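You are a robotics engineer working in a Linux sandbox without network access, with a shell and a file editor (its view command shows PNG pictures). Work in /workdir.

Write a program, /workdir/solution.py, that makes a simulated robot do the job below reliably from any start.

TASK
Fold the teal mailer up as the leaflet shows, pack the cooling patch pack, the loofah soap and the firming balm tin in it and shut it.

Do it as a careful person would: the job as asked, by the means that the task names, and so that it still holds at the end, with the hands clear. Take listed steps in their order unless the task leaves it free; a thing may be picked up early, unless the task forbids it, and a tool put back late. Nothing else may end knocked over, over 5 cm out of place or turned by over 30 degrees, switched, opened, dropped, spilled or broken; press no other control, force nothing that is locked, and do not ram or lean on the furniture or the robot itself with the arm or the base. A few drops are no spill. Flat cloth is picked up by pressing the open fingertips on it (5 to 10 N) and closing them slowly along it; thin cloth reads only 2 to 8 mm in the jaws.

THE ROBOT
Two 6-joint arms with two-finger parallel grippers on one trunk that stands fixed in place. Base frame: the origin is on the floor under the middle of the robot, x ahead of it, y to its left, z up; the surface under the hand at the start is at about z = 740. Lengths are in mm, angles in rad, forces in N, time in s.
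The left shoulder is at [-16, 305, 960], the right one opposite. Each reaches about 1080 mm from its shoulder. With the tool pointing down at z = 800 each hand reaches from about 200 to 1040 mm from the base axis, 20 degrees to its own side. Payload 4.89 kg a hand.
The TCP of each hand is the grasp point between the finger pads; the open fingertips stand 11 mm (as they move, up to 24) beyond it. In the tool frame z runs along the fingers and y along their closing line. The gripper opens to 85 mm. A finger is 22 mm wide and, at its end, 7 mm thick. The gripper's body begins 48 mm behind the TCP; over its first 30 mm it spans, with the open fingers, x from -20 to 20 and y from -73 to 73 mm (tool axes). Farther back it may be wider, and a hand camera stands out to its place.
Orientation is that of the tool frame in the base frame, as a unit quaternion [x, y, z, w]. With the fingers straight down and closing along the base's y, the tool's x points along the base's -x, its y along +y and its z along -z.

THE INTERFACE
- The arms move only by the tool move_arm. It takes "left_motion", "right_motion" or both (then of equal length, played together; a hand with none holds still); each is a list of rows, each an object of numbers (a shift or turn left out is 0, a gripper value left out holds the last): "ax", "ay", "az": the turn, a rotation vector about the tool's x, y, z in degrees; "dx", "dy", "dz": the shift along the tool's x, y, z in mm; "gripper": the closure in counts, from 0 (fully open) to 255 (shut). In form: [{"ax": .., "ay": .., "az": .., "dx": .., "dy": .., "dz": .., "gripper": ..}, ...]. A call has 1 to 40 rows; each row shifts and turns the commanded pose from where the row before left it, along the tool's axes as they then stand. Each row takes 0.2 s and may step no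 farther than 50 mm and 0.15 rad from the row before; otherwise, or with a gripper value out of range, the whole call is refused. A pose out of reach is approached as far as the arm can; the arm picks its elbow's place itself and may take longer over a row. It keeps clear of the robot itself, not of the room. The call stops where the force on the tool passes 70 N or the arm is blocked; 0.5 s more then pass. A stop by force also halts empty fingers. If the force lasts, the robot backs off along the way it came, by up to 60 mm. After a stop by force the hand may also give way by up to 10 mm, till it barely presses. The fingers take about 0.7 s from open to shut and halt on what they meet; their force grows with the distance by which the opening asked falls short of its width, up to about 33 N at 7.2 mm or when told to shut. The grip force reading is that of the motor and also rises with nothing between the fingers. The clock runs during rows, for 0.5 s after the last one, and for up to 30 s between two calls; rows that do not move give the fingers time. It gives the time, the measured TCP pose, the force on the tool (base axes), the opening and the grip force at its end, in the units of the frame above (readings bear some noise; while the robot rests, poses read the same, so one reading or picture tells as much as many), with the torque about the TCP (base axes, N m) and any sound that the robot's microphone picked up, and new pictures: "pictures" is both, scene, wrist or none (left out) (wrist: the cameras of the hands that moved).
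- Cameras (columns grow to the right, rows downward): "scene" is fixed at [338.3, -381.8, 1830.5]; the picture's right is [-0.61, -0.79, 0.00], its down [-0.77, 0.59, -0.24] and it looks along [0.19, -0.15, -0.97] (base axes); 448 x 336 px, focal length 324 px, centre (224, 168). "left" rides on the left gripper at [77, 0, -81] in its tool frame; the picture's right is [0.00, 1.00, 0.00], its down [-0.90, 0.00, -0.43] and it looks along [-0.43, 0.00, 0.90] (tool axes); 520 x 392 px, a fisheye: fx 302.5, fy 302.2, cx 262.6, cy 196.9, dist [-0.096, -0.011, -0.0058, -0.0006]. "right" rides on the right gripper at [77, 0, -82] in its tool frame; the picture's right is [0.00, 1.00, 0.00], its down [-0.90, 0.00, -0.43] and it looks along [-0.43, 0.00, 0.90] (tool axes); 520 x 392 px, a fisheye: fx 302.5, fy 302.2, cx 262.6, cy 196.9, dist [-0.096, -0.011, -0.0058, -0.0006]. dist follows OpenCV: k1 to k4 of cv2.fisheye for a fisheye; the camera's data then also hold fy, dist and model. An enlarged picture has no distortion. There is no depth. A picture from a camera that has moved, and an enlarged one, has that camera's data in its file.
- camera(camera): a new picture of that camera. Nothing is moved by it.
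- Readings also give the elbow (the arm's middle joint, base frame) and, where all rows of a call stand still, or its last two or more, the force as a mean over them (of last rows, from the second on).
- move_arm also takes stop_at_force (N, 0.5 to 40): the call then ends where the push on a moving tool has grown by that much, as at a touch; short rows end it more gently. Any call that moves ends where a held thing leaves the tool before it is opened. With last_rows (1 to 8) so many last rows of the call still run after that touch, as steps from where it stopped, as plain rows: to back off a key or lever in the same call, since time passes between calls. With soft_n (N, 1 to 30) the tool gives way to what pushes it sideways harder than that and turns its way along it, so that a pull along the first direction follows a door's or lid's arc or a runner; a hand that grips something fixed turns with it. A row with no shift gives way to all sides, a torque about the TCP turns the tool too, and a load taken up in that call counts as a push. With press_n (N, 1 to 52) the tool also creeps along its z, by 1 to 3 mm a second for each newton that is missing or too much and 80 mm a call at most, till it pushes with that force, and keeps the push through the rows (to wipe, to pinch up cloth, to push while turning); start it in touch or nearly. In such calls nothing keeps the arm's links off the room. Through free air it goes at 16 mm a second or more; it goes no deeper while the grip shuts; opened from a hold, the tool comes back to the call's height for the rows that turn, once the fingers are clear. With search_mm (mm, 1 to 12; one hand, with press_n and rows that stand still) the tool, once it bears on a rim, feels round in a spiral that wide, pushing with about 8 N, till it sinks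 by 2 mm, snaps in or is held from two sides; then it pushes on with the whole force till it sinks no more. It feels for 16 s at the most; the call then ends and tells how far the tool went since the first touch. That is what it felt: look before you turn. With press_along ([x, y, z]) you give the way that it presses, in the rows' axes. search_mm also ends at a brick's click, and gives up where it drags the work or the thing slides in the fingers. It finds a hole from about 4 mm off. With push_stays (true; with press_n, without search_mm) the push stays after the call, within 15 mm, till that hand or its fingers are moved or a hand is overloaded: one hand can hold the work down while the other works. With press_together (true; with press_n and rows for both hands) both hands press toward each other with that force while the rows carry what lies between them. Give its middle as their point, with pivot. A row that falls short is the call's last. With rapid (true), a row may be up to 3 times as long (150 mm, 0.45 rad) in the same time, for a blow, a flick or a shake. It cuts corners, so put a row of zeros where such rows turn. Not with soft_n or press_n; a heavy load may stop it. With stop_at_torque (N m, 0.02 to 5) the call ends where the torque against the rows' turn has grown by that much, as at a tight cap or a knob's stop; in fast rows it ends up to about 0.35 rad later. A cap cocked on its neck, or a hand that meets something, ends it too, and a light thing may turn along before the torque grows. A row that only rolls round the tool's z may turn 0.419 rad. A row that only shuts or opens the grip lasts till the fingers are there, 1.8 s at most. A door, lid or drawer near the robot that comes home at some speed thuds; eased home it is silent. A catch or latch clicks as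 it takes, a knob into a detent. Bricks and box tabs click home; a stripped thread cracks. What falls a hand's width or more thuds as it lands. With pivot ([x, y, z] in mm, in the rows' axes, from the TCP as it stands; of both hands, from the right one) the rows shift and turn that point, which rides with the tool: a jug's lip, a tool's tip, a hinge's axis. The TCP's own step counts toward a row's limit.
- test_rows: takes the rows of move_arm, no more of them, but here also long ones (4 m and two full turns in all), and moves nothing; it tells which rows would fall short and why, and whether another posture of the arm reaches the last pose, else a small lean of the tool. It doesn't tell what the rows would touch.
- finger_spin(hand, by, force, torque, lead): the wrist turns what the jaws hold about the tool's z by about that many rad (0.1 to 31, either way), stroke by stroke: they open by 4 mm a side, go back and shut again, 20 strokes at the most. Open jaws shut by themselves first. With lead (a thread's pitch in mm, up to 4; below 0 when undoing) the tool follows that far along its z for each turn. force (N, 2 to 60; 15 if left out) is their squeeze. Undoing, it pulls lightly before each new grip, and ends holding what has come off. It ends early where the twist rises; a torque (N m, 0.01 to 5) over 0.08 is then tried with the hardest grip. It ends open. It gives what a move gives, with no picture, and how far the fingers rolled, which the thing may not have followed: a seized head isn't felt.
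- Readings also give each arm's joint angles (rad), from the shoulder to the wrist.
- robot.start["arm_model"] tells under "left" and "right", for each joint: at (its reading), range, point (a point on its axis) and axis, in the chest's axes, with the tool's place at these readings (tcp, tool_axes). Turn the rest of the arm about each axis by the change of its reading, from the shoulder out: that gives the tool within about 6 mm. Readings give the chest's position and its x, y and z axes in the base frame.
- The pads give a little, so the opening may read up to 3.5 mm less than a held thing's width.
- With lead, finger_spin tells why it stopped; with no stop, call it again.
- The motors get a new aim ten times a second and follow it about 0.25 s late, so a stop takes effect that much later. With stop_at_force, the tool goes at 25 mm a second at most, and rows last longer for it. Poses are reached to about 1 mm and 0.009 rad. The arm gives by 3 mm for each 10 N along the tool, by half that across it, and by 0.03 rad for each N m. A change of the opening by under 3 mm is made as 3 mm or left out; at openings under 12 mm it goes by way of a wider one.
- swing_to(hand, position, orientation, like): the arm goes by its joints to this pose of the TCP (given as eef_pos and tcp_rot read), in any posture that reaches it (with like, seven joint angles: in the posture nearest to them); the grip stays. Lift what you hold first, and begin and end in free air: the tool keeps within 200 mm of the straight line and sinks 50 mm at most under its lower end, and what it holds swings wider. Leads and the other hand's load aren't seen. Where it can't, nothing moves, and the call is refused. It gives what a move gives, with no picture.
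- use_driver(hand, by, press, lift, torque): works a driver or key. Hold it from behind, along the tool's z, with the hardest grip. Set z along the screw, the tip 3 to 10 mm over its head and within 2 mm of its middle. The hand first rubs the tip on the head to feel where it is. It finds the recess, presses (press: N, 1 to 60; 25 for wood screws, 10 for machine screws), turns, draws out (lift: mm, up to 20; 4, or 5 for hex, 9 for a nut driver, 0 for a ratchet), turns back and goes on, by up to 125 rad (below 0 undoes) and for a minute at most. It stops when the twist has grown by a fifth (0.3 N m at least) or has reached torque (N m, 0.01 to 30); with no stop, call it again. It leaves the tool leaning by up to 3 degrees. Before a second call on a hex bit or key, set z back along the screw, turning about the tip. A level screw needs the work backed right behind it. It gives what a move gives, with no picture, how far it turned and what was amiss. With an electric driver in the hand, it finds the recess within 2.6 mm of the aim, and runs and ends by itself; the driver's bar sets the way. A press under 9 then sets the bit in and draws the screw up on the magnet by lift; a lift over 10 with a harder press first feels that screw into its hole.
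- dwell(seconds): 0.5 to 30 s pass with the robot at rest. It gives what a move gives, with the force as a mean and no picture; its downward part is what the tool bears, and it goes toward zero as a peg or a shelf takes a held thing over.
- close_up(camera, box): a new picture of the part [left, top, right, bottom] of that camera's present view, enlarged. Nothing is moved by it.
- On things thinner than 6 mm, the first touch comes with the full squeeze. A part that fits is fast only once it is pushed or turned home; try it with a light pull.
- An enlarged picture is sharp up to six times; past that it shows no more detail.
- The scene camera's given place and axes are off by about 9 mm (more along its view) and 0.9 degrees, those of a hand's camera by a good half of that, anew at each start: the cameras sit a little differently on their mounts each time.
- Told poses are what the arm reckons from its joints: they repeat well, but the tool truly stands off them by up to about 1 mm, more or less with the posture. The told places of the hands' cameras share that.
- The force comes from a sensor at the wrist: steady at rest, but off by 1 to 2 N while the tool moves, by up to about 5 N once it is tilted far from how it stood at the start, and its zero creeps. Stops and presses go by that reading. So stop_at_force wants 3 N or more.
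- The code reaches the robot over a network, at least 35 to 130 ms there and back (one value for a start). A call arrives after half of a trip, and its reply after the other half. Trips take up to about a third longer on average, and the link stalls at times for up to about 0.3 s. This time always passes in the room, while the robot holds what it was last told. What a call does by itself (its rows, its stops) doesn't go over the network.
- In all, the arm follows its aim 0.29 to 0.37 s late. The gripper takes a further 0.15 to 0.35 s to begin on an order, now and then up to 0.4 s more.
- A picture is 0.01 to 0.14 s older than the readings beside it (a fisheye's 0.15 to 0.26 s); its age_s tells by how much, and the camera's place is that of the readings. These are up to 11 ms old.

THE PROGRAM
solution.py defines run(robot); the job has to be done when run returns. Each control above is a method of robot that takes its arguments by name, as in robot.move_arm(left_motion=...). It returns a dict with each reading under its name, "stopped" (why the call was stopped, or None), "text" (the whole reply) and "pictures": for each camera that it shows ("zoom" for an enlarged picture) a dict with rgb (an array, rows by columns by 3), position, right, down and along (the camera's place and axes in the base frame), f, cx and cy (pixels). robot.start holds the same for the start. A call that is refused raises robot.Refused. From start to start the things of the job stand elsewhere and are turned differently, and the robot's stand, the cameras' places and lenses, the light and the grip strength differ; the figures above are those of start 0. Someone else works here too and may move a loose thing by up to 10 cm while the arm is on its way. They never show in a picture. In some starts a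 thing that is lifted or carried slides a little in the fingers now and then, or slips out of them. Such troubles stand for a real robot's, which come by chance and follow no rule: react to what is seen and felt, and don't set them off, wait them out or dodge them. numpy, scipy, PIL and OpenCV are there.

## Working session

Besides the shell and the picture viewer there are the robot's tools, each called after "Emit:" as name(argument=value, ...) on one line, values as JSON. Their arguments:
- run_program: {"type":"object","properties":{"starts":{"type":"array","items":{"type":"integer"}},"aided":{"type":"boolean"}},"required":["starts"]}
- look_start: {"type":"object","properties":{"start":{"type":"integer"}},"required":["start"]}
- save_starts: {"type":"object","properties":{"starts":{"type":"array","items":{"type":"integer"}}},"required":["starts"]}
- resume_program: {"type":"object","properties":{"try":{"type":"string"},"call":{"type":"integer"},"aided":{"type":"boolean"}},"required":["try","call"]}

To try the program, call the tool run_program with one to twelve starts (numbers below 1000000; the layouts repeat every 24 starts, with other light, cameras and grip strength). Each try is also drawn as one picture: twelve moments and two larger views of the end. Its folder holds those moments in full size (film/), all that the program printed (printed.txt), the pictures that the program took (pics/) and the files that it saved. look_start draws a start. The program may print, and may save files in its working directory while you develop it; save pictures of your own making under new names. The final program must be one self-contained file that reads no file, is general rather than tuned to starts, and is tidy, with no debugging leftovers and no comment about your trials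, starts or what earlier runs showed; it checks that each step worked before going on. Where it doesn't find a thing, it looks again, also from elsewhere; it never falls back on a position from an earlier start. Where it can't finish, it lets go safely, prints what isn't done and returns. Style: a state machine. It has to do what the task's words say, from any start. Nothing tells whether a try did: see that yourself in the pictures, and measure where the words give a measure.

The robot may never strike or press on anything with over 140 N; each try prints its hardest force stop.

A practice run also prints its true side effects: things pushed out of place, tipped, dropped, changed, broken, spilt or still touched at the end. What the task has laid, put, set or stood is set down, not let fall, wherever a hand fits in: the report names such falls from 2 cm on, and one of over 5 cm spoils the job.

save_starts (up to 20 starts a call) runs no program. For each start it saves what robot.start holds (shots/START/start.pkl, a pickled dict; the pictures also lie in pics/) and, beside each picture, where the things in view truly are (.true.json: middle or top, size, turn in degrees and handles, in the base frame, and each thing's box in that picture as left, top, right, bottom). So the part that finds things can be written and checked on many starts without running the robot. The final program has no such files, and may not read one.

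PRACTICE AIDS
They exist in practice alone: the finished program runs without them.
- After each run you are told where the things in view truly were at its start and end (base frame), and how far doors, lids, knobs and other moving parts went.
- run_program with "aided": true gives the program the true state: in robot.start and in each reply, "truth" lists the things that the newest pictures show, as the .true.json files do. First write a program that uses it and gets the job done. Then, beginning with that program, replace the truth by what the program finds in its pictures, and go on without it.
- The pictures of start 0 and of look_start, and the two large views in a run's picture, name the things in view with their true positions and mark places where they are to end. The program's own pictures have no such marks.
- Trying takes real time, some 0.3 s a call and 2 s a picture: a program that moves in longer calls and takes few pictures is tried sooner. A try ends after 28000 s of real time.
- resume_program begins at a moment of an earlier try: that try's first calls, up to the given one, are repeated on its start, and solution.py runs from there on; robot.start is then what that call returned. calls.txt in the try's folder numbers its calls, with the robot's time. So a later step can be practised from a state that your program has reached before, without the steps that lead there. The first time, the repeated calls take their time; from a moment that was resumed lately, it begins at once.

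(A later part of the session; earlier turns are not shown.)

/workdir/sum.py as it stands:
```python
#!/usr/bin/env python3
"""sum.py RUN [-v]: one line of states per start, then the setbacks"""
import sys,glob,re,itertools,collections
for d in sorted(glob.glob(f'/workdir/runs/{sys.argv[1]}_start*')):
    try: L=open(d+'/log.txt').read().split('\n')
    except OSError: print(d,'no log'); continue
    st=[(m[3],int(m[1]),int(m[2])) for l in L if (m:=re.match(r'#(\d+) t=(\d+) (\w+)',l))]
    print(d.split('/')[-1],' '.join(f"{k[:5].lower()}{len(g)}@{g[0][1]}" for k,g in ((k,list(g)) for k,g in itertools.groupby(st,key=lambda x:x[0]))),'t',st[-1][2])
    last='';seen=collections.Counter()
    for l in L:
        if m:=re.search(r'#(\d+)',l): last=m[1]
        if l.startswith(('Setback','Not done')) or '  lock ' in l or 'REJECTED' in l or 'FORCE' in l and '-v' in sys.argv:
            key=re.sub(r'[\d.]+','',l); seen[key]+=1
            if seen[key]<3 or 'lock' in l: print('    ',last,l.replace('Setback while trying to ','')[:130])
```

Emit:
run_program(starts=[26,28,44,27,45,38,32,46], aided=true)

```text
start 26: the program ran to its end; ended at 774 s after 328 calls; force stops 0; side effects: none; picture: runs/053_start26/film.png
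truly, at the start (base frame, mm): teal mailer middle [591.0, -465.0, 741.0], turned -75.0 degrees; cooling patch pack middle [679.0, -155.0, 749.0], turned -106.0 degrees; teal mailer inside top [595.0, -464.0, 743.0], turned -75.0 degrees; loofah soap middle [515.0, -193.0, 750.0], turned -62.0 degrees; firming balm tin middle [757.0, -728.0, 749.0], turned -37.0 degrees; teal mailer front wall middle [507.0, -487.0, 741.0], turned to 0.0 degrees (shut 90.0, open 0.0); teal mailer left inner wall middle [542.0, -280.0, 741.0], turned to 0.0 degrees (shut 90.0, open 0.0); teal mailer right front ear middle [537.0, -598.0, 741.0], turned to -0.0 degrees (shut 90.0, open 0.0); teal mailer left front ear middle [479.0, -376.0, 741.0], turned to -0.0 degrees (shut 90.0, open 0.0); teal mailer left wall top middle [550.0, -313.0, 741.0], turned to 0.0 degrees (shut 90.0, open 0.0); teal mailer right outer wall middle [622.0, -585.0, 741.0], turned to -0.0 degrees (shut 90.0, open 0.0); teal mailer left outer wall middle [559.0, -345.0, 741.0], turned to -0.0 degrees (shut 90.0, open 0.0); teal mailer right wall top middle [631.0, -618.0, 741.0], turned to 0.0 degrees (shut 90.0, open 0.0); teal mailer right inner wall middle [640.0, -650.0, 741.0], turned to 0.0 degrees (shut 90.0, open 0.0); teal mailer back wall middle [675.0, -443.0, 741.0], turned to -0.0 degrees (shut 90.0, open 0.0); teal mailer left back ear middle [644.0, -332.0, 741.0], turned to 0.0 degrees (shut 90.0, open 0.0)
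truly, at the end (base frame, mm): teal mailer left wall top middle [536.0, -36.0, 802.0], turned to 93.7 degrees (shut 90.0, open 0.0); teal mailer right wall top middle [529.0, -216.0, 802.0], turned to 93.7 degrees (shut 90.0, open 0.0); teal mailer left lid wing middle [536.0, -44.0, 778.0], turned to 89.9 degrees (shut 90.0, open 0.0); teal mailer right lid wing middle [530.0, -208.0, 778.0], turned to 89.6 degrees (shut 90.0, open 0.0); teal mailer left outer wall middle [536.0, -33.0, 772.0], turned to 89.6 degrees (shut 90.0, open 0.0); teal mailer right outer wall middle [529.0, -219.0, 772.0], turned to 89.6 degrees (shut 90.0, open 0.0); teal mailer left inner wall middle [536.0, -40.0, 772.0], turned to 85.6 degrees (shut 90.0, open 0.0); teal mailer right inner wall middle [529.0, -212.0, 772.0], turned to 85.7 degrees (shut 90.0, open 0.0); teal mailer lid middle [533.0, -126.0, 800.0], turned to 91.2 degrees (shut 90.0, open 0.0); teal mailer front wall middle [475.0, -124.0, 772.0], turned to 89.2 degrees (shut 90.0, open 0.0); teal mailer tuck flap middle [478.0, -124.0, 771.0], turned to 88.4 degrees (shut 90.0, open 0.0); teal mailer back wall middle [588.0, -128.0, 772.0], turned to 91.2 degrees (shut 90.0, open 0.0)
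truly, parts that move: teal mailer front wall turns from 90 (shut) to 0 (open) degrees: 0 at the start, -3.2 to 139.8 on the way, 89.2 at the end; teal mailer left inner wall turns from 90 (shut) to 0 (open) degrees: 0 at the start, 0 to 106.5 on the way, 85.6 at the end; teal mailer right front ear turns from 90 (shut) to 0 (open) degrees: -0 at the start, -10.1 to 142.7 on the way, 89.5 at the end; teal mailer left front ear turns from 90 (shut) to 0 (open) degrees: -0 at the start, -10.1 to 139.8 on the way, 89.5 at the end; teal mailer left wall top turns from 90 (shut) to 0 (open) degrees: 0 at the start, -0.1 to 98.7 on the way, 93.7 at the end; teal mailer right outer wall turns from 90 (shut) to 0 (open) degrees: -0 at the start, -0 to 90.4 on the way, 89.6 at the end; teal mailer left outer wall turns from 90 (shut) to 0 (open) degrees: -0 at the start, -0 to 90.4 on the way, 89.6 at the end; teal mailer right wall top turns from 90 (shut) to 0 (open) degrees: 0 at the start, -0.5 to 94.8 on the way, 93.7 at the end
The mailer is folded, packed and shut.

start 28: the program ran to its end; ended at 786 s after 342 calls; force stops 0; side effects: none; picture: runs/053_start28/film.png
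truly, at the start (base frame, mm): teal mailer middle [508.0, -613.0, 741.0], turned -76.0 degrees; cooling patch pack middle [625.0, -136.0, 749.0], turned -6.0 degrees; teal mailer inside top [512.0, -612.0, 743.0], turned -76.0 degrees; loofah soap middle [499.0, -265.0, 750.0], turned 148.0 degrees; firming balm tin middle [677.0, -863.0, 749.0], turned 173.0 degrees; teal mailer left outer wall middle [477.0, -493.0, 741.0], turned to -0.0 degrees (shut 90.0, open 0.0); teal mailer left front ear middle [396.0, -524.0, 741.0], turned to -0.0 degrees (shut 90.0, open 0.0); teal mailer left wall top middle [469.0, -461.0, 741.0], turned to 0.0 degrees (shut 90.0, open 0.0); teal mailer front wall middle [424.0, -635.0, 741.0], turned to 0.0 degrees (shut 90.0, open 0.0); teal mailer left back ear middle [562.0, -481.0, 741.0], turned to 0.0 degrees (shut 90.0, open 0.0); teal mailer left inner wall middle [460.0, -428.0, 741.0], turned to 0.0 degrees (shut 90.0, open 0.0); teal mailer back wall middle [592.0, -592.0, 741.0], turned to -0.0 degrees (shut 90.0, open 0.0); teal mailer right front ear middle [454.0, -746.0, 741.0], turned to -0.0 degrees (shut 90.0, open 0.0); teal mailer right outer wall middle [539.0, -734.0, 741.0], turned to -0.0 degrees (shut 90.0, open 0.0); teal mailer left lid wing middle [650.0, -469.0, 741.0], turned to 0.0 degrees (shut 90.0, open 0.0); teal mailer lid middle [675.0, -570.0, 741.0], turned to -0.0 degrees (shut 90.0, open 0.0)
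truly, at the end (base frame, mm): teal mailer right wall top middle [518.0, -281.0, 803.0], turned to 81.6 degrees (shut 90.0, open 0.0); teal mailer left wall top middle [527.0, -100.0, 802.0], turned to 93.7 degrees (shut 90.0, open 0.0); teal mailer right lid wing middle [520.0, -272.0, 778.0], turned to 90.6 degrees (shut 90.0, open 0.0); teal mailer left lid wing middle [527.0, -108.0, 778.0], turned to 89.5 degrees (shut 90.0, open 0.0); teal mailer right inner wall middle [518.0, -277.0, 774.0], turned to 97.7 degrees (shut 90.0, open 0.0); teal mailer right outer wall middle [518.0, -284.0, 772.0], turned to 89.6 degrees (shut 90.0, open 0.0); teal mailer left outer wall middle [527.0, -97.0, 772.0], turned to 89.6 degrees (shut 90.0, open 0.0); teal mailer left inner wall middle [526.0, -104.0, 772.0], turned to 85.7 degrees (shut 90.0, open 0.0); teal mailer lid middle [523.0, -190.0, 800.0], turned to 91.5 degrees (shut 90.0, open 0.0); teal mailer front wall middle [466.0, -188.0, 772.0], turned to 89.3 degrees (shut 90.0, open 0.0); teal mailer tuck flap middle [469.0, -188.0, 771.0], turned to 88.1 degrees (shut 90.0, open 0.0); teal mailer back wall middle [578.0, -193.0, 772.0], turned to 90.9 degrees (shut 90.0, open 0.0)
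truly, parts that move: teal mailer left outer wall turns from 90 (shut) to 0 (open) degrees: -0 at the start, -0 to 90.4 on the way, 89.6 at the end; teal mailer left front ear turns from 90 (shut) to 0 (open) degrees: -0 at the start, -14.1 to 140.6 on the way, 89.5 at the end; teal mailer left wall top turns from 90 (shut) to 0 (open) degrees: 0 at the start, -0.1 to 98.4 on the way, 93.7 at the end; teal mailer front wall turns from 90 (shut) to 0 (open) degrees: 0 at the start, -3.1 to 141.6 on the way, 89.3 at the end; teal mailer left back ear turns from 90 (shut) to 0 (open) degrees: 0 at the start, -13 to 134.6 on the way, 89.5 at the end; teal mailer left inner wall turns from 90 (shut) to 0 (open) degrees: 0 at the start, -0.1 to 107.9 on the way, 85.7 at the end; teal mailer back wall turns from 90 (shut) to 0 (open) degrees: -0 at the start, -0.4 to 142.3 on the way, 90.9 at the end; teal mailer right front ear turns from 90 (shut) to 0 (open) degrees: -0 at the start, -14.1 to 141.6 on the way, 89.5 at the end
The mailer is folded, packed and shut.

start 44: the program ran to its end; ended at 759 s after 318 calls; force stops 0; side effects: none; picture: runs/053_start44/film.png
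truly, at the start (base frame, mm): teal mailer middle [708.0, 155.0, 741.0], turned -76.0 degrees; cooling patch pack middle [510.0, 482.0, 749.0], turned 136.0 degrees; teal mailer inside top [712.0, 156.0, 743.0], turned -76.0 degrees; loofah soap middle [578.0, 360.0, 750.0], turned -87.0 degrees; firming balm tin middle [884.0, -3.0, 749.0], turned -6.0 degrees; teal mailer left inner wall middle [663.0, 340.0, 741.0], turned to 0.0 degrees (shut 90.0, open 0.0); teal mailer left front ear middle [597.0, 246.0, 741.0], turned to -0.0 degrees (shut 90.0, open 0.0); teal mailer right front ear middle [652.0, 23.0, 741.0], turned to -0.0 degrees (shut 90.0, open 0.0); teal mailer left wall top middle [670.0, 308.0, 741.0], turned to 0.0 degrees (shut 90.0, open 0.0); teal mailer left outer wall middle [678.0, 275.0, 741.0], turned to -0.0 degrees (shut 90.0, open 0.0); teal mailer right inner wall middle [753.0, -31.0, 741.0], turned to 0.0 degrees (shut 90.0, open 0.0); teal mailer right wall top middle [745.0, 1.0, 741.0], turned to 0.0 degrees (shut 90.0, open 0.0); teal mailer right outer wall middle [737.0, 34.0, 741.0], turned to -0.0 degrees (shut 90.0, open 0.0); teal mailer front wall middle [623.0, 134.0, 741.0], turned to 0.0 degrees (shut 90.0, open 0.0); teal mailer left back ear middle [764.0, 286.0, 741.0], turned to 0.0 degrees (shut 90.0, open 0.0); teal mailer right back ear middle [818.0, 63.0, 741.0], turned to 0.0 degrees (shut 90.0, open 0.0)
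truly, at the end (base frame, mm): teal mailer right wall top middle [740.0, 68.0, 803.0], turned to 80.2 degrees (shut 90.0, open 0.0); teal mailer left wall top middle [702.0, 245.0, 803.0], turned to 87.8 degrees (shut 90.0, open 0.0); teal mailer left lid wing middle [705.0, 237.0, 778.0], turned to 90.5 degrees (shut 90.0, open 0.0); teal mailer right lid wing middle [739.0, 77.0, 778.0], turned to 90.3 degrees (shut 90.0, open 0.0); teal mailer right inner wall middle [740.0, 72.0, 774.0], turned to 99.0 degrees (shut 90.0, open 0.0); teal mailer left outer wall middle [702.0, 248.0, 772.0], turned to 89.5 degrees (shut 90.0, open 0.0); teal mailer right outer wall middle [741.0, 65.0, 772.0], turned to 89.6 degrees (shut 90.0, open 0.0); teal mailer left inner wall middle [703.0, 241.0, 773.0], turned to 91.5 degrees (shut 90.0, open 0.0); teal mailer lid middle [722.0, 157.0, 801.0], turned to 90.8 degrees (shut 90.0, open 0.0); teal mailer tuck flap middle [669.0, 145.0, 772.0], turned to 88.8 degrees (shut 90.0, open 0.0); teal mailer front wall middle [666.0, 145.0, 772.0], turned to 89.2 degrees (shut 90.0, open 0.0); teal mailer back wall middle [776.0, 168.0, 772.0], turned to 91.2 degrees (shut 90.0, open 0.0); wiring chart middle [803.0, 634.0, 873.0], turned 135.0 degrees
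truly, parts that move: teal mailer left inner wall turns from 90 (shut) to 0 (open) degrees: 0 at the start, 0 to 106.9 on the way, 91.5 at the end; teal mailer left front ear turns from 90 (shut) to 0 (open) degrees: -0 at the start, -7.8 to 143.2 on the way, 89.5 at the end; teal mailer right front ear turns from 90 (shut) to 0 (open) degrees: -0 at the start, -7.8 to 140.5 on the way, 89.5 at the end; teal mailer left wall top turns from 90 (shut) to 0 (open) degrees: 0 at the start, 0 to 98.7 on the way, 87.8 at the end; teal mailer left outer wall turns from 90 (shut) to 0 (open) degrees: -0 at the start, -0 to 90.4 on the way, 89.5 at the end; teal mailer right inner wall turns from 90 (shut) to 0 (open) degrees: 0 at the start, 0 to 115.6 on the way, 99 at the end; teal mailer right wall top turns from 90 (shut) to 0 (open) degrees: 0 at the start, -0.6 to 80.3 on the way, 80.2 at the end; teal mailer right outer wall turns from 90 (shut) to 0 (open) degrees: -0 at the start, -0 to 90.4 on the way, 89.6 at the end
The mailer is folded, packed and shut.

start 27: the program ran to its end; ended at 483 s after 198 calls; force stops 0; side effects: none; picture: runs/053_start27/film.png
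truly, at the start (base frame, mm): teal mailer middle [766.0, -60.0, 741.0], turned -154.0 degrees; cooling patch pack middle [610.0, 188.0, 749.0], turned -83.0 degrees; teal mailer inside top [768.0, -64.0, 743.0], turned -154.0 degrees; loofah soap middle [520.0, 115.0, 750.0], turned 171.0 degrees; firming balm tin middle [1009.0, -318.0, 749.0], turned 73.0 degrees; wiring chart middle [803.0, 351.0, 873.0], turned 135.0 degrees; teal mailer right inner wall middle [595.0, -145.0, 741.0], turned to 0.0 degrees (shut 90.0, open 0.0); teal mailer right wall top middle [625.0, -131.0, 741.0], turned to 0.0 degrees (shut 90.0, open 0.0); teal mailer right outer wall middle [655.0, -115.0, 741.0], turned to -0.0 degrees (shut 90.0, open 0.0); teal mailer right back ear middle [701.0, -188.0, 741.0], turned to 0.0 degrees (shut 90.0, open 0.0); teal mailer right front ear middle [625.0, -35.0, 741.0], turned to -0.0 degrees (shut 90.0, open 0.0); teal mailer front wall middle [727.0, 17.0, 741.0], turned to 0.0 degrees (shut 90.0, open 0.0); teal mailer left front ear middle [830.0, 68.0, 741.0], turned to -0.0 degrees (shut 90.0, open 0.0); teal mailer right lid wing middle [750.0, -262.0, 741.0], turned to 0.0 degrees (shut 90.0, open 0.0); teal mailer back wall middle [805.0, -138.0, 741.0], turned to -0.0 degrees (shut 90.0, open 0.0); teal mailer left outer wall middle [877.0, -5.0, 741.0], turned to -0.0 degrees (shut 90.0, open 0.0)
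truly, at the end (base frame, mm): teal mailer middle [615.0, -98.0, 741.0], turned -62.0 degrees; cooling patch pack middle [577.0, 289.0, 749.0], turned -14.0 degrees; teal mailer inside top [618.0, -96.0, 743.0], turned -62.0 degrees; loofah soap middle [427.0, 228.0, 750.0], turned 153.0 degrees; firming balm tin middle [1009.0, -318.0, 749.0], turned 73.0 degrees; teal mailer tuck flap middle [681.0, -63.0, 935.0], turned to 1.4 degrees (shut 90.0, open 0.0); teal mailer right lid wing middle [709.0, -153.0, 853.0], turned to 61.9 degrees (shut 90.0, open 0.0); teal mailer left lid wing middle [635.0, 30.0, 854.0], turned to 0.3 degrees (shut 90.0, open 0.0); teal mailer right inner wall middle [663.0, -190.0, 810.0], turned to 67.6 degrees (shut 90.0, open 0.0); teal mailer right wall top middle [675.0, -213.0, 794.0], turned to 32.9 degrees (shut 90.0, open 0.0); teal mailer lid middle [683.0, -62.0, 853.0], turned to 23.1 degrees (shut 90.0, open 0.0); teal mailer right front ear middle [626.0, -198.0, 774.0], turned to 81.1 degrees (shut 90.0, open 0.0); teal mailer left front ear middle [539.0, -33.0, 774.0], turned to 83.5 degrees (shut 90.0, open 0.0); teal mailer right back ear middle [698.0, -162.0, 778.0], turned to 78.0 degrees (shut 90.0, open 0.0); teal mailer right outer wall middle [667.0, -197.0, 766.0], turned to 53.1 degrees (shut 90.0, open 0.0); teal mailer left back ear middle [617.0, 32.0, 771.0], turned to 12.0 degrees (shut 90.0, open 0.0)
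truly, parts that move: teal mailer right inner wall turns from 90 (shut) to 0 (open) degrees: 0 at the start, 0 to 111.6 on the way, 67.6 at the end; teal mailer right wall top turns from 90 (shut) to 0 (open) degrees: 0 at the start, -0.5 to 64.1 on the way, 32.9 at the end; teal mailer right outer wall turns from 90 (shut) to 0 (open) degrees: -0 at the start, -0.6 to 90.4 on the way, 53.1 at the end; teal mailer right back ear turns from 90 (shut) to 0 (open) degrees: 0 at the start, -15.9 to 135.7 on the way, 78 at the end; teal mailer right front ear turns from 90 (shut) to 0 (open) degrees: -0 at the start, -5.9 to 140.6 on the way, 81.1 at the end; teal mailer front wall turns from 90 (shut) to 0 (open) degrees: 0 at the start, -3 to 137.7 on the way, 81.3 at the end; teal mailer left front ear turns from 90 (shut) to 0 (open) degrees: -0 at the start, -5.9 to 144 on the way, 83.5 at the end; teal mailer right lid wing turns from 90 (shut) to 0 (open) degrees: 0 at the start, 0 to 64.2 on the way, 61.9 at the end
Not done: roll both sides over till they lock; pack the goods; fold the lid's wings in; bend the flap; shut the lid

start 45: the program ran to its end; ended at 956 s after 400 calls; force stops 0; side effects: none; picture: runs/053_start45/film.png
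truly, at the start (base frame, mm): teal mailer middle [746.0, -112.0, 741.0], turned -59.0 degrees; cooling patch pack middle [556.0, 95.0, 749.0], turned -152.0 degrees; teal mailer inside top [750.0, -110.0, 743.0], turned -59.0 degrees; loofah soap middle [518.0, 277.0, 750.0], turned -155.0 degrees; firming balm tin middle [971.0, -377.0, 749.0], turned -145.0 degrees; teal mailer right front ear middle [733.0, -255.0, 741.0], turned to -0.0 degrees (shut 90.0, open 0.0); teal mailer front wall middle [672.0, -157.0, 741.0], turned to 0.0 degrees (shut 90.0, open 0.0); teal mailer right outer wall middle [811.0, -218.0, 741.0], turned to -0.0 degrees (shut 90.0, open 0.0); teal mailer right wall top middle [829.0, -247.0, 741.0], turned to 0.0 degrees (shut 90.0, open 0.0); teal mailer right inner wall middle [846.0, -275.0, 741.0], turned to 0.0 degrees (shut 90.0, open 0.0); teal mailer right back ear middle [879.0, -165.0, 741.0], turned to 0.0 degrees (shut 90.0, open 0.0); teal mailer left front ear middle [613.0, -59.0, 741.0], turned to -0.0 degrees (shut 90.0, open 0.0); teal mailer left inner wall middle [646.0, 51.0, 741.0], turned to 0.0 degrees (shut 90.0, open 0.0); teal mailer back wall middle [821.0, -67.0, 741.0], turned to -0.0 degrees (shut 90.0, open 0.0); teal mailer left wall top middle [664.0, 22.0, 741.0], turned to 0.0 degrees (shut 90.0, open 0.0); teal mailer left outer wall middle [681.0, -6.0, 741.0], turned to -0.0 degrees (shut 90.0, open 0.0)
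truly, at the end (base frame, mm): teal mailer right wall top middle [677.0, -142.0, 803.0], turned to 88.2 degrees (shut 90.0, open 0.0); teal mailer left wall top middle [606.0, 25.0, 802.0], turned to 93.7 degrees (shut 90.0, open 0.0); teal mailer left lid wing middle [610.0, 18.0, 778.0], turned to 89.0 degrees (shut 90.0, open 0.0); teal mailer right lid wing middle [674.0, -133.0, 778.0], turned to 91.7 degrees (shut 90.0, open 0.0); teal mailer left outer wall middle [605.0, 28.0, 772.0], turned to 89.6 degrees (shut 90.0, open 0.0); teal mailer right outer wall middle [678.0, -145.0, 772.0], turned to 89.5 degrees (shut 90.0, open 0.0); teal mailer right inner wall middle [675.0, -138.0, 773.0], turned to 91.2 degrees (shut 90.0, open 0.0); teal mailer left inner wall middle [608.0, 21.0, 772.0], turned to 85.6 degrees (shut 90.0, open 0.0); teal mailer lid middle [642.0, -58.0, 800.0], turned to 91.3 degrees (shut 90.0, open 0.0); teal mailer front wall middle [589.0, -81.0, 772.0], turned to 89.3 degrees (shut 90.0, open 0.0); teal mailer tuck flap middle [592.0, -79.0, 771.0], turned to 88.2 degrees (shut 90.0, open 0.0); teal mailer back wall middle [693.0, -37.0, 772.0], turned to 91.1 degrees (shut 90.0, open 0.0); wiring chart middle [768.0, 386.0, 873.0], turned 135.0 degrees
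truly, parts that move: teal mailer right front ear turns from 90 (shut) to 0 (open) degrees: -0 at the start, -3.6 to 139 on the way, 89.5 at the end; teal mailer front wall turns from 90 (shut) to 0 (open) degrees: 0 at the start, -3 to 136.4 on the way, 89.3 at the end; teal mailer right outer wall turns from 90 (shut) to 0 (open) degrees: -0 at the start, -2.1 to 90.4 on the way, 89.5 at the end; teal mailer right wall top turns from 90 (shut) to 0 (open) degrees: 0 at the start, -0.6 to 88.3 on the way, 88.2 at the end; teal mailer right inner wall turns from 90 (shut) to 0 (open) degrees: 0 at the start, -0.1 to 121.2 on the way, 91.2 at the end; teal mailer right back ear turns from 90 (shut) to 0 (open) degrees: 0 at the start, -13 to 138.1 on the way, 89.5 at the end; teal mailer left front ear turns from 90 (shut) to 0 (open) degrees: -0 at the start, -3.6 to 141.6 on the way, 89.5 at the end; teal mailer left inner wall turns from 90 (shut) to 0 (open) degrees: 0 at the start, 0 to 106.7 on the way, 85.6 at the end
The mailer is folded, packed and shut.

start 38: the program ran to its end; ended at 855 s after 355 calls; force stops 0; side effects: none; picture: runs/053_start38/film.png
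truly, at the start (base frame, mm): teal mailer middle [728.0, 155.0, 741.0], turned -70.0 degrees; cooling patch pack middle [485.0, 367.0, 749.0], turned -17.0 degrees; teal mailer inside top [732.0, 156.0, 743.0], turned -70.0 degrees; loofah soap middle [550.0, 263.0, 750.0], turned -144.0 degrees; firming balm tin middle [932.0, -126.0, 749.0], turned 159.0 degrees; teal mailer right front ear middle [687.0, 17.0, 741.0], turned to -0.0 degrees (shut 90.0, open 0.0); teal mailer front wall middle [646.0, 125.0, 741.0], turned to 0.0 degrees (shut 90.0, open 0.0); teal mailer right inner wall middle [794.0, -25.0, 741.0], turned to 0.0 degrees (shut 90.0, open 0.0); teal mailer right wall top middle [783.0, 7.0, 741.0], turned to 0.0 degrees (shut 90.0, open 0.0); teal mailer left inner wall middle [662.0, 334.0, 741.0], turned to 0.0 degrees (shut 90.0, open 0.0); teal mailer right outer wall middle [771.0, 38.0, 741.0], turned to -0.0 degrees (shut 90.0, open 0.0); teal mailer left front ear middle [608.0, 233.0, 741.0], turned to -0.0 degrees (shut 90.0, open 0.0); teal mailer left wall top middle [673.0, 303.0, 741.0], turned to 0.0 degrees (shut 90.0, open 0.0); teal mailer left outer wall middle [685.0, 271.0, 741.0], turned to -0.0 degrees (shut 90.0, open 0.0); teal mailer right back ear middle [848.0, 77.0, 741.0], turned to 0.0 degrees (shut 90.0, open 0.0); teal mailer left back ear middle [768.0, 292.0, 741.0], turned to 0.0 degrees (shut 90.0, open 0.0)
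truly, at the end (base frame, mm): teal mailer left wall top middle [701.0, 259.0, 803.0], turned to 82.9 degrees (shut 90.0, open 0.0); teal mailer right wall top middle [733.0, 81.0, 803.0], turned to 82.3 degrees (shut 90.0, open 0.0); teal mailer left lid wing middle [704.0, 251.0, 778.0], turned to 90.7 degrees (shut 90.0, open 0.0); teal mailer right lid wing middle [733.0, 90.0, 778.0], turned to 90.9 degrees (shut 90.0, open 0.0); teal mailer left inner wall middle [702.0, 255.0, 773.0], turned to 96.4 degrees (shut 90.0, open 0.0); teal mailer left outer wall middle [701.0, 262.0, 772.0], turned to 89.6 degrees (shut 90.0, open 0.0); teal mailer right inner wall middle [733.0, 85.0, 773.0], turned to 97.0 degrees (shut 90.0, open 0.0); teal mailer right outer wall middle [734.0, 78.0, 772.0], turned to 89.6 degrees (shut 90.0, open 0.0); teal mailer lid middle [718.0, 170.0, 800.0], turned to 91.4 degrees (shut 90.0, open 0.0); teal mailer front wall middle [661.0, 160.0, 772.0], turned to 89.3 degrees (shut 90.0, open 0.0); teal mailer tuck flap middle [664.0, 161.0, 771.0], turned to 88.2 degrees (shut 90.0, open 0.0); teal mailer back wall middle [772.0, 180.0, 772.0], turned to 91.0 degrees (shut 90.0, open 0.0); wiring chart middle [839.0, 598.0, 873.0], turned 135.0 degrees
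truly, parts that move: teal mailer right front ear turns from 90 (shut) to 0 (open) degrees: -0 at the start, -12.7 to 140.7 on the way, 89.5 at the end; teal mailer front wall turns from 90 (shut) to 0 (open) degrees: 0 at the start, -3.2 to 141 on the way, 89.3 at the end; teal mailer right inner wall turns from 90 (shut) to 0 (open) degrees: 0 at the start, 0 to 116.4 on the way, 97 at the end; teal mailer right wall top turns from 90 (shut) to 0 (open) degrees: 0 at the start, -0.5 to 82.3 on the way, 82.3 at the end; teal mailer left inner wall turns from 90 (shut) to 0 (open) degrees: 0 at the start, 0 to 107 on the way, 96.4 at the end; teal mailer right outer wall turns from 90 (shut) to 0 (open) degrees: -0 at the start, -0 to 90.4 on the way, 89.6 at the end; teal mailer left front ear turns from 90 (shut) to 0 (open) degrees: -0 at the start, -12.7 to 141.8 on the way, 89.5 at the end; teal mailer left wall top turns from 90 (shut) to 0 (open) degrees: 0 at the start, 0 to 98.1 on the way, 82.9 at the end
The mailer is folded, packed and shut.

start 32: the program ran to its end; ended at 464 s after 189 calls; force stops 0; side effects: none; picture: runs/053_start32/film.png
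truly, at the start (base frame, mm): teal mailer middle [699.0, -79.0, 741.0], turned -70.0 degrees; cooling patch pack middle [443.0, 31.0, 749.0], turned 168.0 degrees; teal mailer inside top [702.0, -78.0, 743.0], turned -70.0 degrees; loofah soap middle [526.0, 103.0, 750.0], turned -8.0 degrees; firming balm tin middle [1029.0, -105.0, 749.0], turned 91.0 degrees; teal mailer left inner wall middle [635.0, 101.0, 741.0], turned to 0.0 degrees (shut 90.0, open 0.0); teal mailer left wall top middle [646.0, 70.0, 741.0], turned to 0.0 degrees (shut 90.0, open 0.0); wiring chart middle [768.0, 386.0, 873.0], turned 135.0 degrees; teal mailer right front ear middle [656.0, -216.0, 741.0], turned to -0.0 degrees (shut 90.0, open 0.0); teal mailer left front ear middle [579.0, 0.0, 741.0], turned to -0.0 degrees (shut 90.0, open 0.0); teal mailer left outer wall middle [657.0, 38.0, 741.0], turned to -0.0 degrees (shut 90.0, open 0.0); teal mailer front wall middle [617.0, -108.0, 741.0], turned to 0.0 degrees (shut 90.0, open 0.0); teal mailer left back ear middle [741.0, 58.0, 741.0], turned to 0.0 degrees (shut 90.0, open 0.0); teal mailer right outer wall middle [740.0, -196.0, 741.0], turned to -0.0 degrees (shut 90.0, open 0.0); teal mailer right wall top middle [751.0, -228.0, 741.0], turned to 0.0 degrees (shut 90.0, open 0.0); teal mailer right inner wall middle [763.0, -259.0, 741.0], turned to 0.0 degrees (shut 90.0, open 0.0)
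truly, at the end (base frame, mm): teal mailer middle [645.0, -86.0, 741.0], turned -70.0 degrees; cooling patch pack middle [320.0, 161.0, 749.0], turned -114.0 degrees; teal mailer inside top [649.0, -84.0, 743.0], turned -70.0 degrees; loofah soap middle [450.0, 244.0, 750.0], turned -24.0 degrees; firming balm tin middle [1029.0, -105.0, 749.0], turned 91.0 degrees; teal mailer tuck flap middle [715.0, -60.0, 934.0], turned to 1.4 degrees (shut 90.0, open 0.0); teal mailer right lid wing middle [733.0, -152.0, 852.0], turned to 62.1 degrees (shut 90.0, open 0.0); teal mailer left lid wing middle [674.0, 33.0, 852.0], turned to 28.4 degrees (shut 90.0, open 0.0); teal mailer right inner wall middle [682.0, -184.0, 811.0], turned to 66.5 degrees (shut 90.0, open 0.0); teal mailer right wall top middle [691.0, -208.0, 794.0], turned to 32.7 degrees (shut 90.0, open 0.0); teal mailer lid middle [719.0, -59.0, 852.0], turned to 26.5 degrees (shut 90.0, open 0.0); teal mailer left front ear middle [580.0, -11.0, 773.0], turned to 83.5 degrees (shut 90.0, open 0.0); teal mailer right front ear middle [645.0, -186.0, 773.0], turned to 81.8 degrees (shut 90.0, open 0.0); teal mailer right outer wall middle [684.0, -191.0, 766.0], turned to 52.8 degrees (shut 90.0, open 0.0); teal mailer right back ear middle [722.0, -160.0, 778.0], turned to 76.1 degrees (shut 90.0, open 0.0); teal mailer left back ear middle [655.0, 19.0, 778.0], turned to 78.2 degrees (shut 90.0, open 0.0)
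truly, parts that move: teal mailer left inner wall turns from 90 (shut) to 0 (open) degrees: 0 at the start, 0 to 0.9 on the way, 0.9 at the end; teal mailer left wall top turns from 90 (shut) to 0 (open) degrees: 0 at the start, 0 to 1.3 on the way, 1 at the end; teal mailer right front ear turns from 90 (shut) to 0 (open) degrees: -0 at the start, -13 to 141.8 on the way, 81.8 at the end; teal mailer left front ear turns from 90 (shut) to 0 (open) degrees: -0 at the start, -13 to 144.2 on the way, 83.5 at the end; teal mailer left outer wall turns from 90 (shut) to 0 (open) degrees: -0 at the start, -0.8 to 2.7 on the way, 0.4 at the end; teal mailer front wall turns from 90 (shut) to 0 (open) degrees: 0 at the start, -3.3 to 141.1 on the way, 83.3 at the end; teal mailer left back ear turns from 90 (shut) to 0 (open) degrees: 0 at the start, -11.7 to 136.2 on the way, 78.2 at the end; teal mailer right outer wall turns from 90 (shut) to 0 (open) degrees: -0 at the start, -0 to 90.4 on the way, 52.8 at the end
Not done: roll both sides over till they lock; pack the goods; fold the lid's wings in; bend the flap; shut the lid

start 46: the program ran to its end; ended at 710 s after 307 calls; force stops 0; side effects: none; picture: runs/053_start46/film.png
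truly, at the start (base frame, mm): teal mailer middle [718.0, -169.0, 741.0], turned -76.0 degrees; cooling patch pack middle [580.0, 169.0, 749.0], turned -128.0 degrees; teal mailer inside top [722.0, -168.0, 743.0], turned -76.0 degrees; loofah soap middle [531.0, 261.0, 750.0], turned 32.0 degrees; firming balm tin middle [967.0, -461.0, 749.0], turned 41.0 degrees; teal mailer right front ear middle [662.0, -301.0, 741.0], turned to -0.0 degrees (shut 90.0, open 0.0); teal mailer front wall middle [634.0, -190.0, 741.0], turned to 0.0 degrees (shut 90.0, open 0.0); teal mailer right outer wall middle [748.0, -289.0, 741.0], turned to -0.0 degrees (shut 90.0, open 0.0); teal mailer right wall top middle [756.0, -322.0, 741.0], turned to 0.0 degrees (shut 90.0, open 0.0); teal mailer right inner wall middle [764.0, -354.0, 741.0], turned to 0.0 degrees (shut 90.0, open 0.0); teal mailer left inner wall middle [673.0, 17.0, 741.0], turned to 0.0 degrees (shut 90.0, open 0.0); teal mailer left wall top middle [680.0, -16.0, 741.0], turned to 0.0 degrees (shut 90.0, open 0.0); teal mailer left front ear middle [608.0, -78.0, 741.0], turned to -0.0 degrees (shut 90.0, open 0.0); teal mailer right back ear middle [829.0, -260.0, 741.0], turned to 0.0 degrees (shut 90.0, open 0.0); wiring chart middle [768.0, 386.0, 873.0], turned 135.0 degrees; teal mailer left outer wall middle [689.0, -48.0, 741.0], turned to -0.0 degrees (shut 90.0, open 0.0)
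truly, at the end (base frame, mm): teal mailer right wall top middle [689.0, -156.0, 803.0], turned to 80.6 degrees (shut 90.0, open 0.0); teal mailer left wall top middle [634.0, 16.0, 802.0], turned to 93.7 degrees (shut 90.0, open 0.0); teal mailer left lid wing middle [637.0, 8.0, 778.0], turned to 89.0 degrees (shut 90.0, open 0.0); teal mailer right lid wing middle [687.0, -148.0, 778.0], turned to 91.0 degrees (shut 90.0, open 0.0); teal mailer right inner wall middle [688.0, -152.0, 774.0], turned to 98.7 degrees (shut 90.0, open 0.0); teal mailer left outer wall middle [633.0, 19.0, 772.0], turned to 89.6 degrees (shut 90.0, open 0.0); teal mailer right outer wall middle [691.0, -159.0, 772.0], turned to 89.6 degrees (shut 90.0, open 0.0); teal mailer left inner wall middle [635.0, 12.0, 772.0], turned to 85.6 degrees (shut 90.0, open 0.0); teal mailer lid middle [662.0, -70.0, 800.0], turned to 91.2 degrees (shut 90.0, open 0.0); teal mailer front wall middle [608.0, -88.0, 772.0], turned to 89.2 degrees (shut 90.0, open 0.0); teal mailer tuck flap middle [610.0, -87.0, 771.0], turned to 88.3 degrees (shut 90.0, open 0.0); teal mailer back wall middle [715.0, -53.0, 772.0], turned to 91.1 degrees (shut 90.0, open 0.0); wiring chart middle [768.0, 386.0, 873.0], turned 135.0 degrees
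truly, parts that move: teal mailer right front ear turns from 90 (shut) to 0 (open) degrees: -0 at the start, -11 to 142 on the way, 89.5 at the end; teal mailer front wall turns from 90 (shut) to 0 (open) degrees: 0 at the start, -3.3 to 140.2 on the way, 89.2 at the end; teal mailer right outer wall turns from 90 (shut) to 0 (open) degrees: -0 at the start, -0 to 90.4 on the way, 89.6 at the end; teal mailer right wall top turns from 90 (shut) to 0 (open) degrees: 0 at the start, -0.6 to 80.6 on the way, 80.6 at the end; teal mailer right inner wall turns from 90 (shut) to 0 (open) degrees: 0 at the start, 0 to 115.2 on the way, 98.7 at the end; teal mailer left inner wall turns from 90 (shut) to 0 (open) degrees: 0 at the start, 0 to 107.9 on the way, 85.6 at the end; teal mailer left wall top turns from 90 (shut) to 0 (open) degrees: 0 at the start, 0 to 98.1 on the way, 93.7 at the end; teal mailer left front ear turns from 90 (shut) to 0 (open) degrees: -0 at the start, -11 to 136.4 on the way, 89.5 at the end
The mailer is folded, packed and shut.
```

```bash
cd /workdir; ./sum.py 053 -v; for s in 27 32; do grep -n -E "see at|t=[0-9]+ (BACK|DRAG|EARS|SIDES)|FORCE|STOP" runs/053_start$s/log.txt | sed -n '/BACK_WALL/,$p' | head -22 | cut -c1-230; done
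```

```text
053_start26 surve1@0 clear3@12 slide6@32 lift_2@73 front2@89 back_2@101 drag2@116 ears3@126 sides3@158 pack6@212 wings3@271 flap2@298 lid2@313 t 772
     179   lock True 9 9
     203   lock True 9 10**
053_start27 surve1@0 clear3@12 slide6@33 lift_2@77 front2@93 back_2@105 drag2@120 ears3@130 sides7@162 t 483
     177    #177 FORCE right [-12.2  10.6  42.9]
     184    #184 FORCE right [-10.7  12.1  45.7]
     186 roll both sides over till they lock: a pose is out of reach
     192 roll both sides over till they lock: the right side is left half rolled
     198 roll both sides over till they lock: the right side is left half rolled
     198 roll both sides over till they lock: the right side is left half rolled
     198 roll both sides over till they lock: the right side is left half rolled
     198 roll both sides over till they lock: the right side is left half rolled
     198 roll both sides over till they lock: the right side is left half rolled
     198 Not done: roll both sides over till they lock; pack the goods; fold the lid's wings in; bend the flap; shut the lid
053_start28 surve1@0 clear3@12 slide6@32 lift_2@72 front2@88 back_2@100 drag2@115 ears3@125 sides3@157 pack6@212 wings3@271 flap2@298 lid3@313 t 784
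     179   lock True 9 9
     203   lock True 9 10**
053_start32 surve1@0 clear3@12 slide5@33 lift_2@71 front2@87 back_2@99 drag2@114 ears3@124 sides7@156 t 464
     173 roll both sides over till they lock: a pose is out of reach
     179 roll both sides over till they lock: the right side is left half rolled
     185   REJECTED
     189 roll both sides over till they lock: the right side is left half rolled
     189 roll both sides over till they lock: the right side is left half rolled
     189 roll both sides over till they lock: the right side is left half rolled
     189 roll both sides over till they lock: the right side is left half rolled
     189 roll both sides over till they lock: the right side is left half rolled
     189 Not done: roll both sides over till they lock; pack the goods; fold the lid's wings in; bend the flap; shut the lid
053_start38 surve1@0 clear3@12 slide6@33 lift_2@83 front2@99 back_2@111 drag2@126 ears3@136 sides3@168 pack7@223 wings3@298 flap2@325 lid2@340 t 851
     190   lock True 9 9
     214   lock True 9 10**
     277 pack the goods: stopped in row 6 (left hand): the held thing left the tool; the commanded pose is now the measured one
053_start44 surve1@0 clear3@12 slide3@35 lift_2@61 front2@77 back_2@89 drag2@104 ears3@114 sides3@146 pack6@201 wings3@261 flap2@288 lid2@303 t 755
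     168   lock True 9 9
     192   lock True 9 10**
053_start45 surve1@0 clear2@12 slide4@22 lift_2@51 front2@67 back_2@79 drag2@94 ears3@104 sides4@136 pack8@258 wings3@343 flap2@370 lid2@385 t 953
     136   lock False 3 3 3 3 3 3 3 3 3 3 3 3 3
     225   lock True 9 9 9 9
     249   lock True 9 10**
     268 pack the goods: stopped in row 2 (right hand): the held thing left the tool; the commanded pose is now the measured one
     319 pack the goods: the loofah soap doesn't sit square in the jaws
053_start46 surve1@0 clear2@12 slide4@22 lift_2@49 front2@65 back_2@77 drag2@92 ears3@102 sides3@134 pack6@190 wings3@250 flap2@277 lid2@292 t 708
     156   lock True 9 9
     181   lock True 20 10 10**
44:#105 t=250 BACK_WALL
45:#117 t=300 BACK_WALL
46:  #120 see at [ 592.6 -106.9] -45.9 n=190 0.83 err [0.4 0.5] 0.1 FW78/79 BW93/86 L10/21 F5/1 LBE-5/-3 RBE-4/-3
47:#120 t=302 DRAG
48:#127 t=316 DRAG
49:  #130 see at [646.5 -66.1] -69.8 n=231 0.89 err [ 0.9 -0.9] 0.2 FW78/78 BW88/84 L15/21 F4/1 LBE-6/-3 RBE-5/-3 ROW-3/0 RIW3/0
50:#130 t=320 EARS
51:#143 t=358 EARS
52:  #146 see at [622.3 -82.8] -58.3 n=255 0.90 err [-0.5 -0.5] -0.3 FW77/76 BW85/86 L22/21 F3/1 LFE84/84 LBE67/12 RBE-2/-3 ROW-3/-0 RIW4/0
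53:#159 t=397 EARS
54:  #162 see at [620.1 -84.5] -59.2 n=261 0.84 err [ 0.5 -0.2] -0.2 FW77/79 BW77/69 L25/25 LFE84/84 LBE70/12 RFE85/81 RBE83/78 RWi1/28 ROW-3/-0 RWT4/1 RIW4/0
55:#162 t=399 SIDES
56:   #177 FORCE right [-12.2  10.6  42.9]
57:   #184 FORCE right [-10.7  12.1  45.7]
60:#189 t=472 SIDES
61:  #192 see at [614.8 -99.1] -62.5 n=209 0.86 err [ 0.9 -0.7] -0.5 FW81/81 BW66/68 L26/23 LFE82/84 LBE70/12 LWT3/1 LIW3/1 RFE90/81 RBE88/78 RWi2/62 ROW57/53 RWT52/33 RIW82/68
63:#195 t=482 SIDES
64:  #198 see at [614.9 -98.7] -62.5 n=244 0.79 err [ 0.6 -0.4] -0.5 FW81/81 BW66/68 L26/23 LFE81/84 LBE69/12 LWT4/1 LIW4/1 RFE90/81 RBE88/78 RWi2/62 ROW54/53 RWT44/33 RIW81/68
66:#198 t=483 SIDES
68:#198 t=483 SIDES
70:#198 t=483 SIDES
72:#198 t=483 SIDES
44:#99 t=241 BACK_WALL
45:#111 t=291 BACK_WALL
46:  #114 see at [ 599.7 -122.3] -46.9 n=156 0.85 err [ 1.5 -1.8] 0.1 FW81/80 BW97/85 L4/23 LBE-5/-1 RBE-4/-1
47:#114 t=294 DRAG
48:#121 t=308 DRAG
49:  #124 see at [651.  -73.7] -68.4 n=168 0.85 err [ 1.6 -0.6] 0.6 FW81/81 BW93/84 L7/23 LBE-7/-1 RBE-6/-1 RIW3/0
50:#124 t=311 EARS
51:#137 t=350 EARS
52:  #140 see at [647.8 -74.6] -66.8 n=225 0.82 err [ 0.5 -0.5] 0.2 FW78/79 BW88/71 L12/28 F6/1 LFE87/84 LBE78/78 LWi-2/28 RBE-8/-0 RWT3/1 RIW4/0
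53:#153 t=391 EARS
54:  #156 see at [648.3 -75.1] -66.8 n=221 0.81 err [ 1.2 -0.1] 0.2 FW79/81 BW87/70 L13/28 F9/1 LFE87/84 LBE79/78 LWi-2/28 LIW3/1 RFE78/81 RBE69/76 RWi-2/28 ROW-3/0 RWT3/1 RIW4/0
55:#156 t=393 SIDES
58:#176 t=450 SIDES
59:  #179 see at [647.  -90.8] -69.2 n=170 0.76 err [5.2 0.2] 0.8 FW84/83 BW87/66 L14/26 F9/1 LFE86/84 LBE78/78 LWi-3/28 LWT4/1 LIW4/1 RFE91/82 RBE90/76 RWi-2/62 ROW56/53 RWT52/33 RIW93/66
61:#182 t=459 SIDES
62:  #185 see at [645.9 -88.3] -69.1 n=116 0.64 err [2.5 0. ] 0.9 FW82/83 BW88/66 L14/26 F9/1 LFE85/84 LBE76/78 LWi-3/28 LWT4/1 LIW4/1 RFE91/82 RBE90/76 RWi-0/62 ROW49/53 RWT48/33 RIW93/66
64:  #189 see at [645.1 -85.8] -69.2 n=191 0.66 err [-0.2  0.1] 0.8 FW80/83 BW74/66 L14/26 F12/1 LFE85/84 LBE80/78 LWi-2/28 LWT3/1 LIW4/1 RFE90/82 RBE89/76 RWi-2/62 ROW49/53 RWT30/33 RIW85/66
66:#189 t=464 SIDES
68:#189 t=464 SIDES
70:#189 t=464 SIDES
72:#189 t=464 SIDES
```

```bash
cd /workdir && for s in 26 27 28 32 38 44 45 46; do echo -n "$s "; grep -A1 "BACK_WALL" runs/053_start$s/log.txt | grep "see at" | cut -c1-150; done; sed -n '/EARS/,/PACK/p' runs/053_start45/log.txt | cut -c1-220; grep -n "out of reach" runs/053_start27/log.txt runs/053_start32/log.txt | cut -c1-250; sed -n '/PACK/,/WINGS/p' runs/053_start45/log.txt | grep -v "see at" | cut -c1-160
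```

```text
26   #116 see at [ 486.4 -120.2] -91.9 n=237 0.93 err [-0.8 -0.6] 0.1 FW82/82 BW82/83 LBE-3/-4 RBE-3/-4
27   #120 see at [ 592.6 -106.9] -45.9 n=190 0.83 err [0.4 0.5] 0.1 FW78/79 BW93/86 L10/21 F5/1 LBE-5/-3 RBE-4/-3
28   #115 see at [ 442.9 -141.6] -92.6 n=206 0.93 err [-0.3 -1.1] -0.6 FW83/83 BW82/82
32   #114 see at [ 599.7 -122.3] -46.9 n=156 0.85 err [ 1.5 -1.8] 0.1 FW81/80 BW97/85 L4/23 LBE-5/-1 RBE-4/-1
38   #126 see at [675.3  91.2] -47.3 n=215 0.85 err [ 0.9 -1.7] -0.3 FW84/83 BW81/82
44   #104 see at [663.   96.1] -46.3 n=232 0.93 err [-0.8 -0.6] 0.7 FW82/81 BW82/83
45   #94 see at [ 602.4 -121.2] -46.1 n=306 0.97 err [0.4 0.1] -0.1 FW80/80 BW82/82
46   #92 see at [ 589.9 -103.9] -46.4 n=235 0.93 err [-0.9  0.7] -0.4 FW82/82 BW81/82
#104 t=264 EARS
#117 t=303 EARS
  #120 see at [641.  -60.9] -68.5 n=335 0.96 err [-0.1  0.1] -0.5 FW75/77 BW80/84 LFE85/82 LBE82/77 LIW3/0 RIW3/0
#133 t=344 EARS
  #136 see at [641.4 -61.1] -68.4 n=353 0.95 err [-0.7  0.7] -0.4 FW78/80 BW78/82 LFE85/82 LBE82/77 LWT3/1 LIW4/0 RFE85/80 RBE84/80 RIW3/0
#136 t=348 SIDES
  lock False 3 3 3 3 3 3 3 3 3 3 3 3 3
#193 t=501 SIDES
  #196 see at [632.6 -61.9] -65.7 n=354 0.94 err [0.1 0.6] 0.3 FW77/77 BW80/81 LFE86/82 LBE82/77 LOW-4/0 LWT4/1 LIW5/0 RFE88/81 RBE86/64 ROW-6/0 RWT12/0
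   #205 STOP stopped in row 14 (right hand): the held thing left the tool; the commanded pose is now the measured one
   #210 STOP stopped in row 9 (right hand): the held thing left the tool; the commanded pose is now the measured one
   #225 TXT heard: click, click
  lock True 9 9 9 9
#229 t=594 SIDES
  #232 see at [635.7 -63.5] -66.1 n=308 0.90 err [-0.1  0.9] -0.1 FW87/87 BW86/87 LFE85/82 LBE83/77 LOW-4/1 LWT4/1 LIW6/0 RFE83/90 RBE83/90 ROW90/90 RWT90/88 RIW90/91
   #241 STOP stopped in row 14 (left hand): the held thing left the tool; the commanded pose is now the measured one
   #249 TXT heard: click, click
  lock True 9 10**
#255 t=661 SIDES
  #258 see at [639.8 -59.6] -66.1 n=299 0.82 err [-0.   0.9] -0.1 FW88/89 BW87/89 LFE85/90 LBE84/90 LOW90/90 LWT90/94 LIW90/86 RFE83/90 RBE83/90 ROW89/90 RWT90/88 RIW90/91
#258 t=665 PACK
runs/053_start27/log.txt:58:   #186 TXT right hand out of reach, approached as far as the arm can: row 1 (row 1: the arm can't take that pose from this posture; short by 0.0 mm and 0.052 rad)
runs/053_start27/log.txt:59:Setback while trying to roll both sides over till they lock: a pose is out of reach
runs/053_start32/log.txt:56:   #173 TXT right hand out of reach, approached as far as the arm can: row 1 (row 1: the arm can't take that pose from this posture; short by 0.0 mm and 0.07 rad)
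runs/053_start32/log.txt:57:Setback while trying to roll both sides over till they lock: a pose is out of reach
#258 t=665 PACK
  #264 purple 0.71 [ 971.8 -376.3] 0 err [0.8 0.7] 0 z 749.0
   #268 STOP stopped in row 2 (right hand): the held thing left the tool; the commanded pose is now the measured one
Setback while trying to pack the goods: stopped in row 2 (right hand): the held thing left the tool; the commanded pose is now the measured one
#271 t=691 PACK
  #276 purple 0.70 [ 973.2 -380. ] 0 err [1.2 1. ] 0 z 750.0
#285 t=722 PACK
  #287 purple 0.54 [13.9 28.9] 66 err [0.6 0.8] 0 z 753.0
#292 t=733 PACK
  #294 purple 0.54 [54.9 30.5] 66 err [0.7 0.7] 0 z 753.0
  #298 blue 0.68 [372.6 193.8] -117 err [0.6 0.8] 0 z 749.0
#307 t=767 PACK
  #309 purple 0.52 [54.9 30.5] 66 err [ 0.9 -0.2] 0 z 753.0
  #309 blue 0.74 [-16.9   6.3] 90 err [ 0.9 -0.2] 0 z 752.0
#314 t=778 PACK
  #316 purple 0.48 [56.2 31. ] 66 err [1.4 0.4] 0 z 753.0
  #316 blue 0.76 [-52.4   9.9] 86 err [0.4 0.4] 0 z 752.0
  #319 yellow 0.65 [517.8 276.8] -154 err [-0.2 -0.2] 1 z 750.0
Setback while trying to pack the goods: the loofah soap doesn't sit square in the jaws
#325 t=797 PACK
  #327 purple 0.51 [55.8 30.1] 66 err [0.7 0.4] 0 z 753.0
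  #327 blue 0.76 [-52.4   9.9] 85 err [0.7 0.4] -1 z 752.0
  #330 yellow 0.67 [609.3 300.7] -155 err [0.3 0.7] 0 z 750.0
  #332 yellow 0.67 [609.4 300.1] -155 err [0.4 0.1] 0 z 750.0
#341 t=827 PACK
  #343 purple 0.51 [57.1 30.7] 66 err [ 1.5 -0.5] 0 z 753.0
  #343 blue 0.76 [-52.5   9.8] 85 err [0.5 0.5] -1 z 752.0
  #343 yellow 0.72 [  7.8 -12.1] -90 err [0.5 0.5] 0 z 753.0
#343 t=829 WINGS
```

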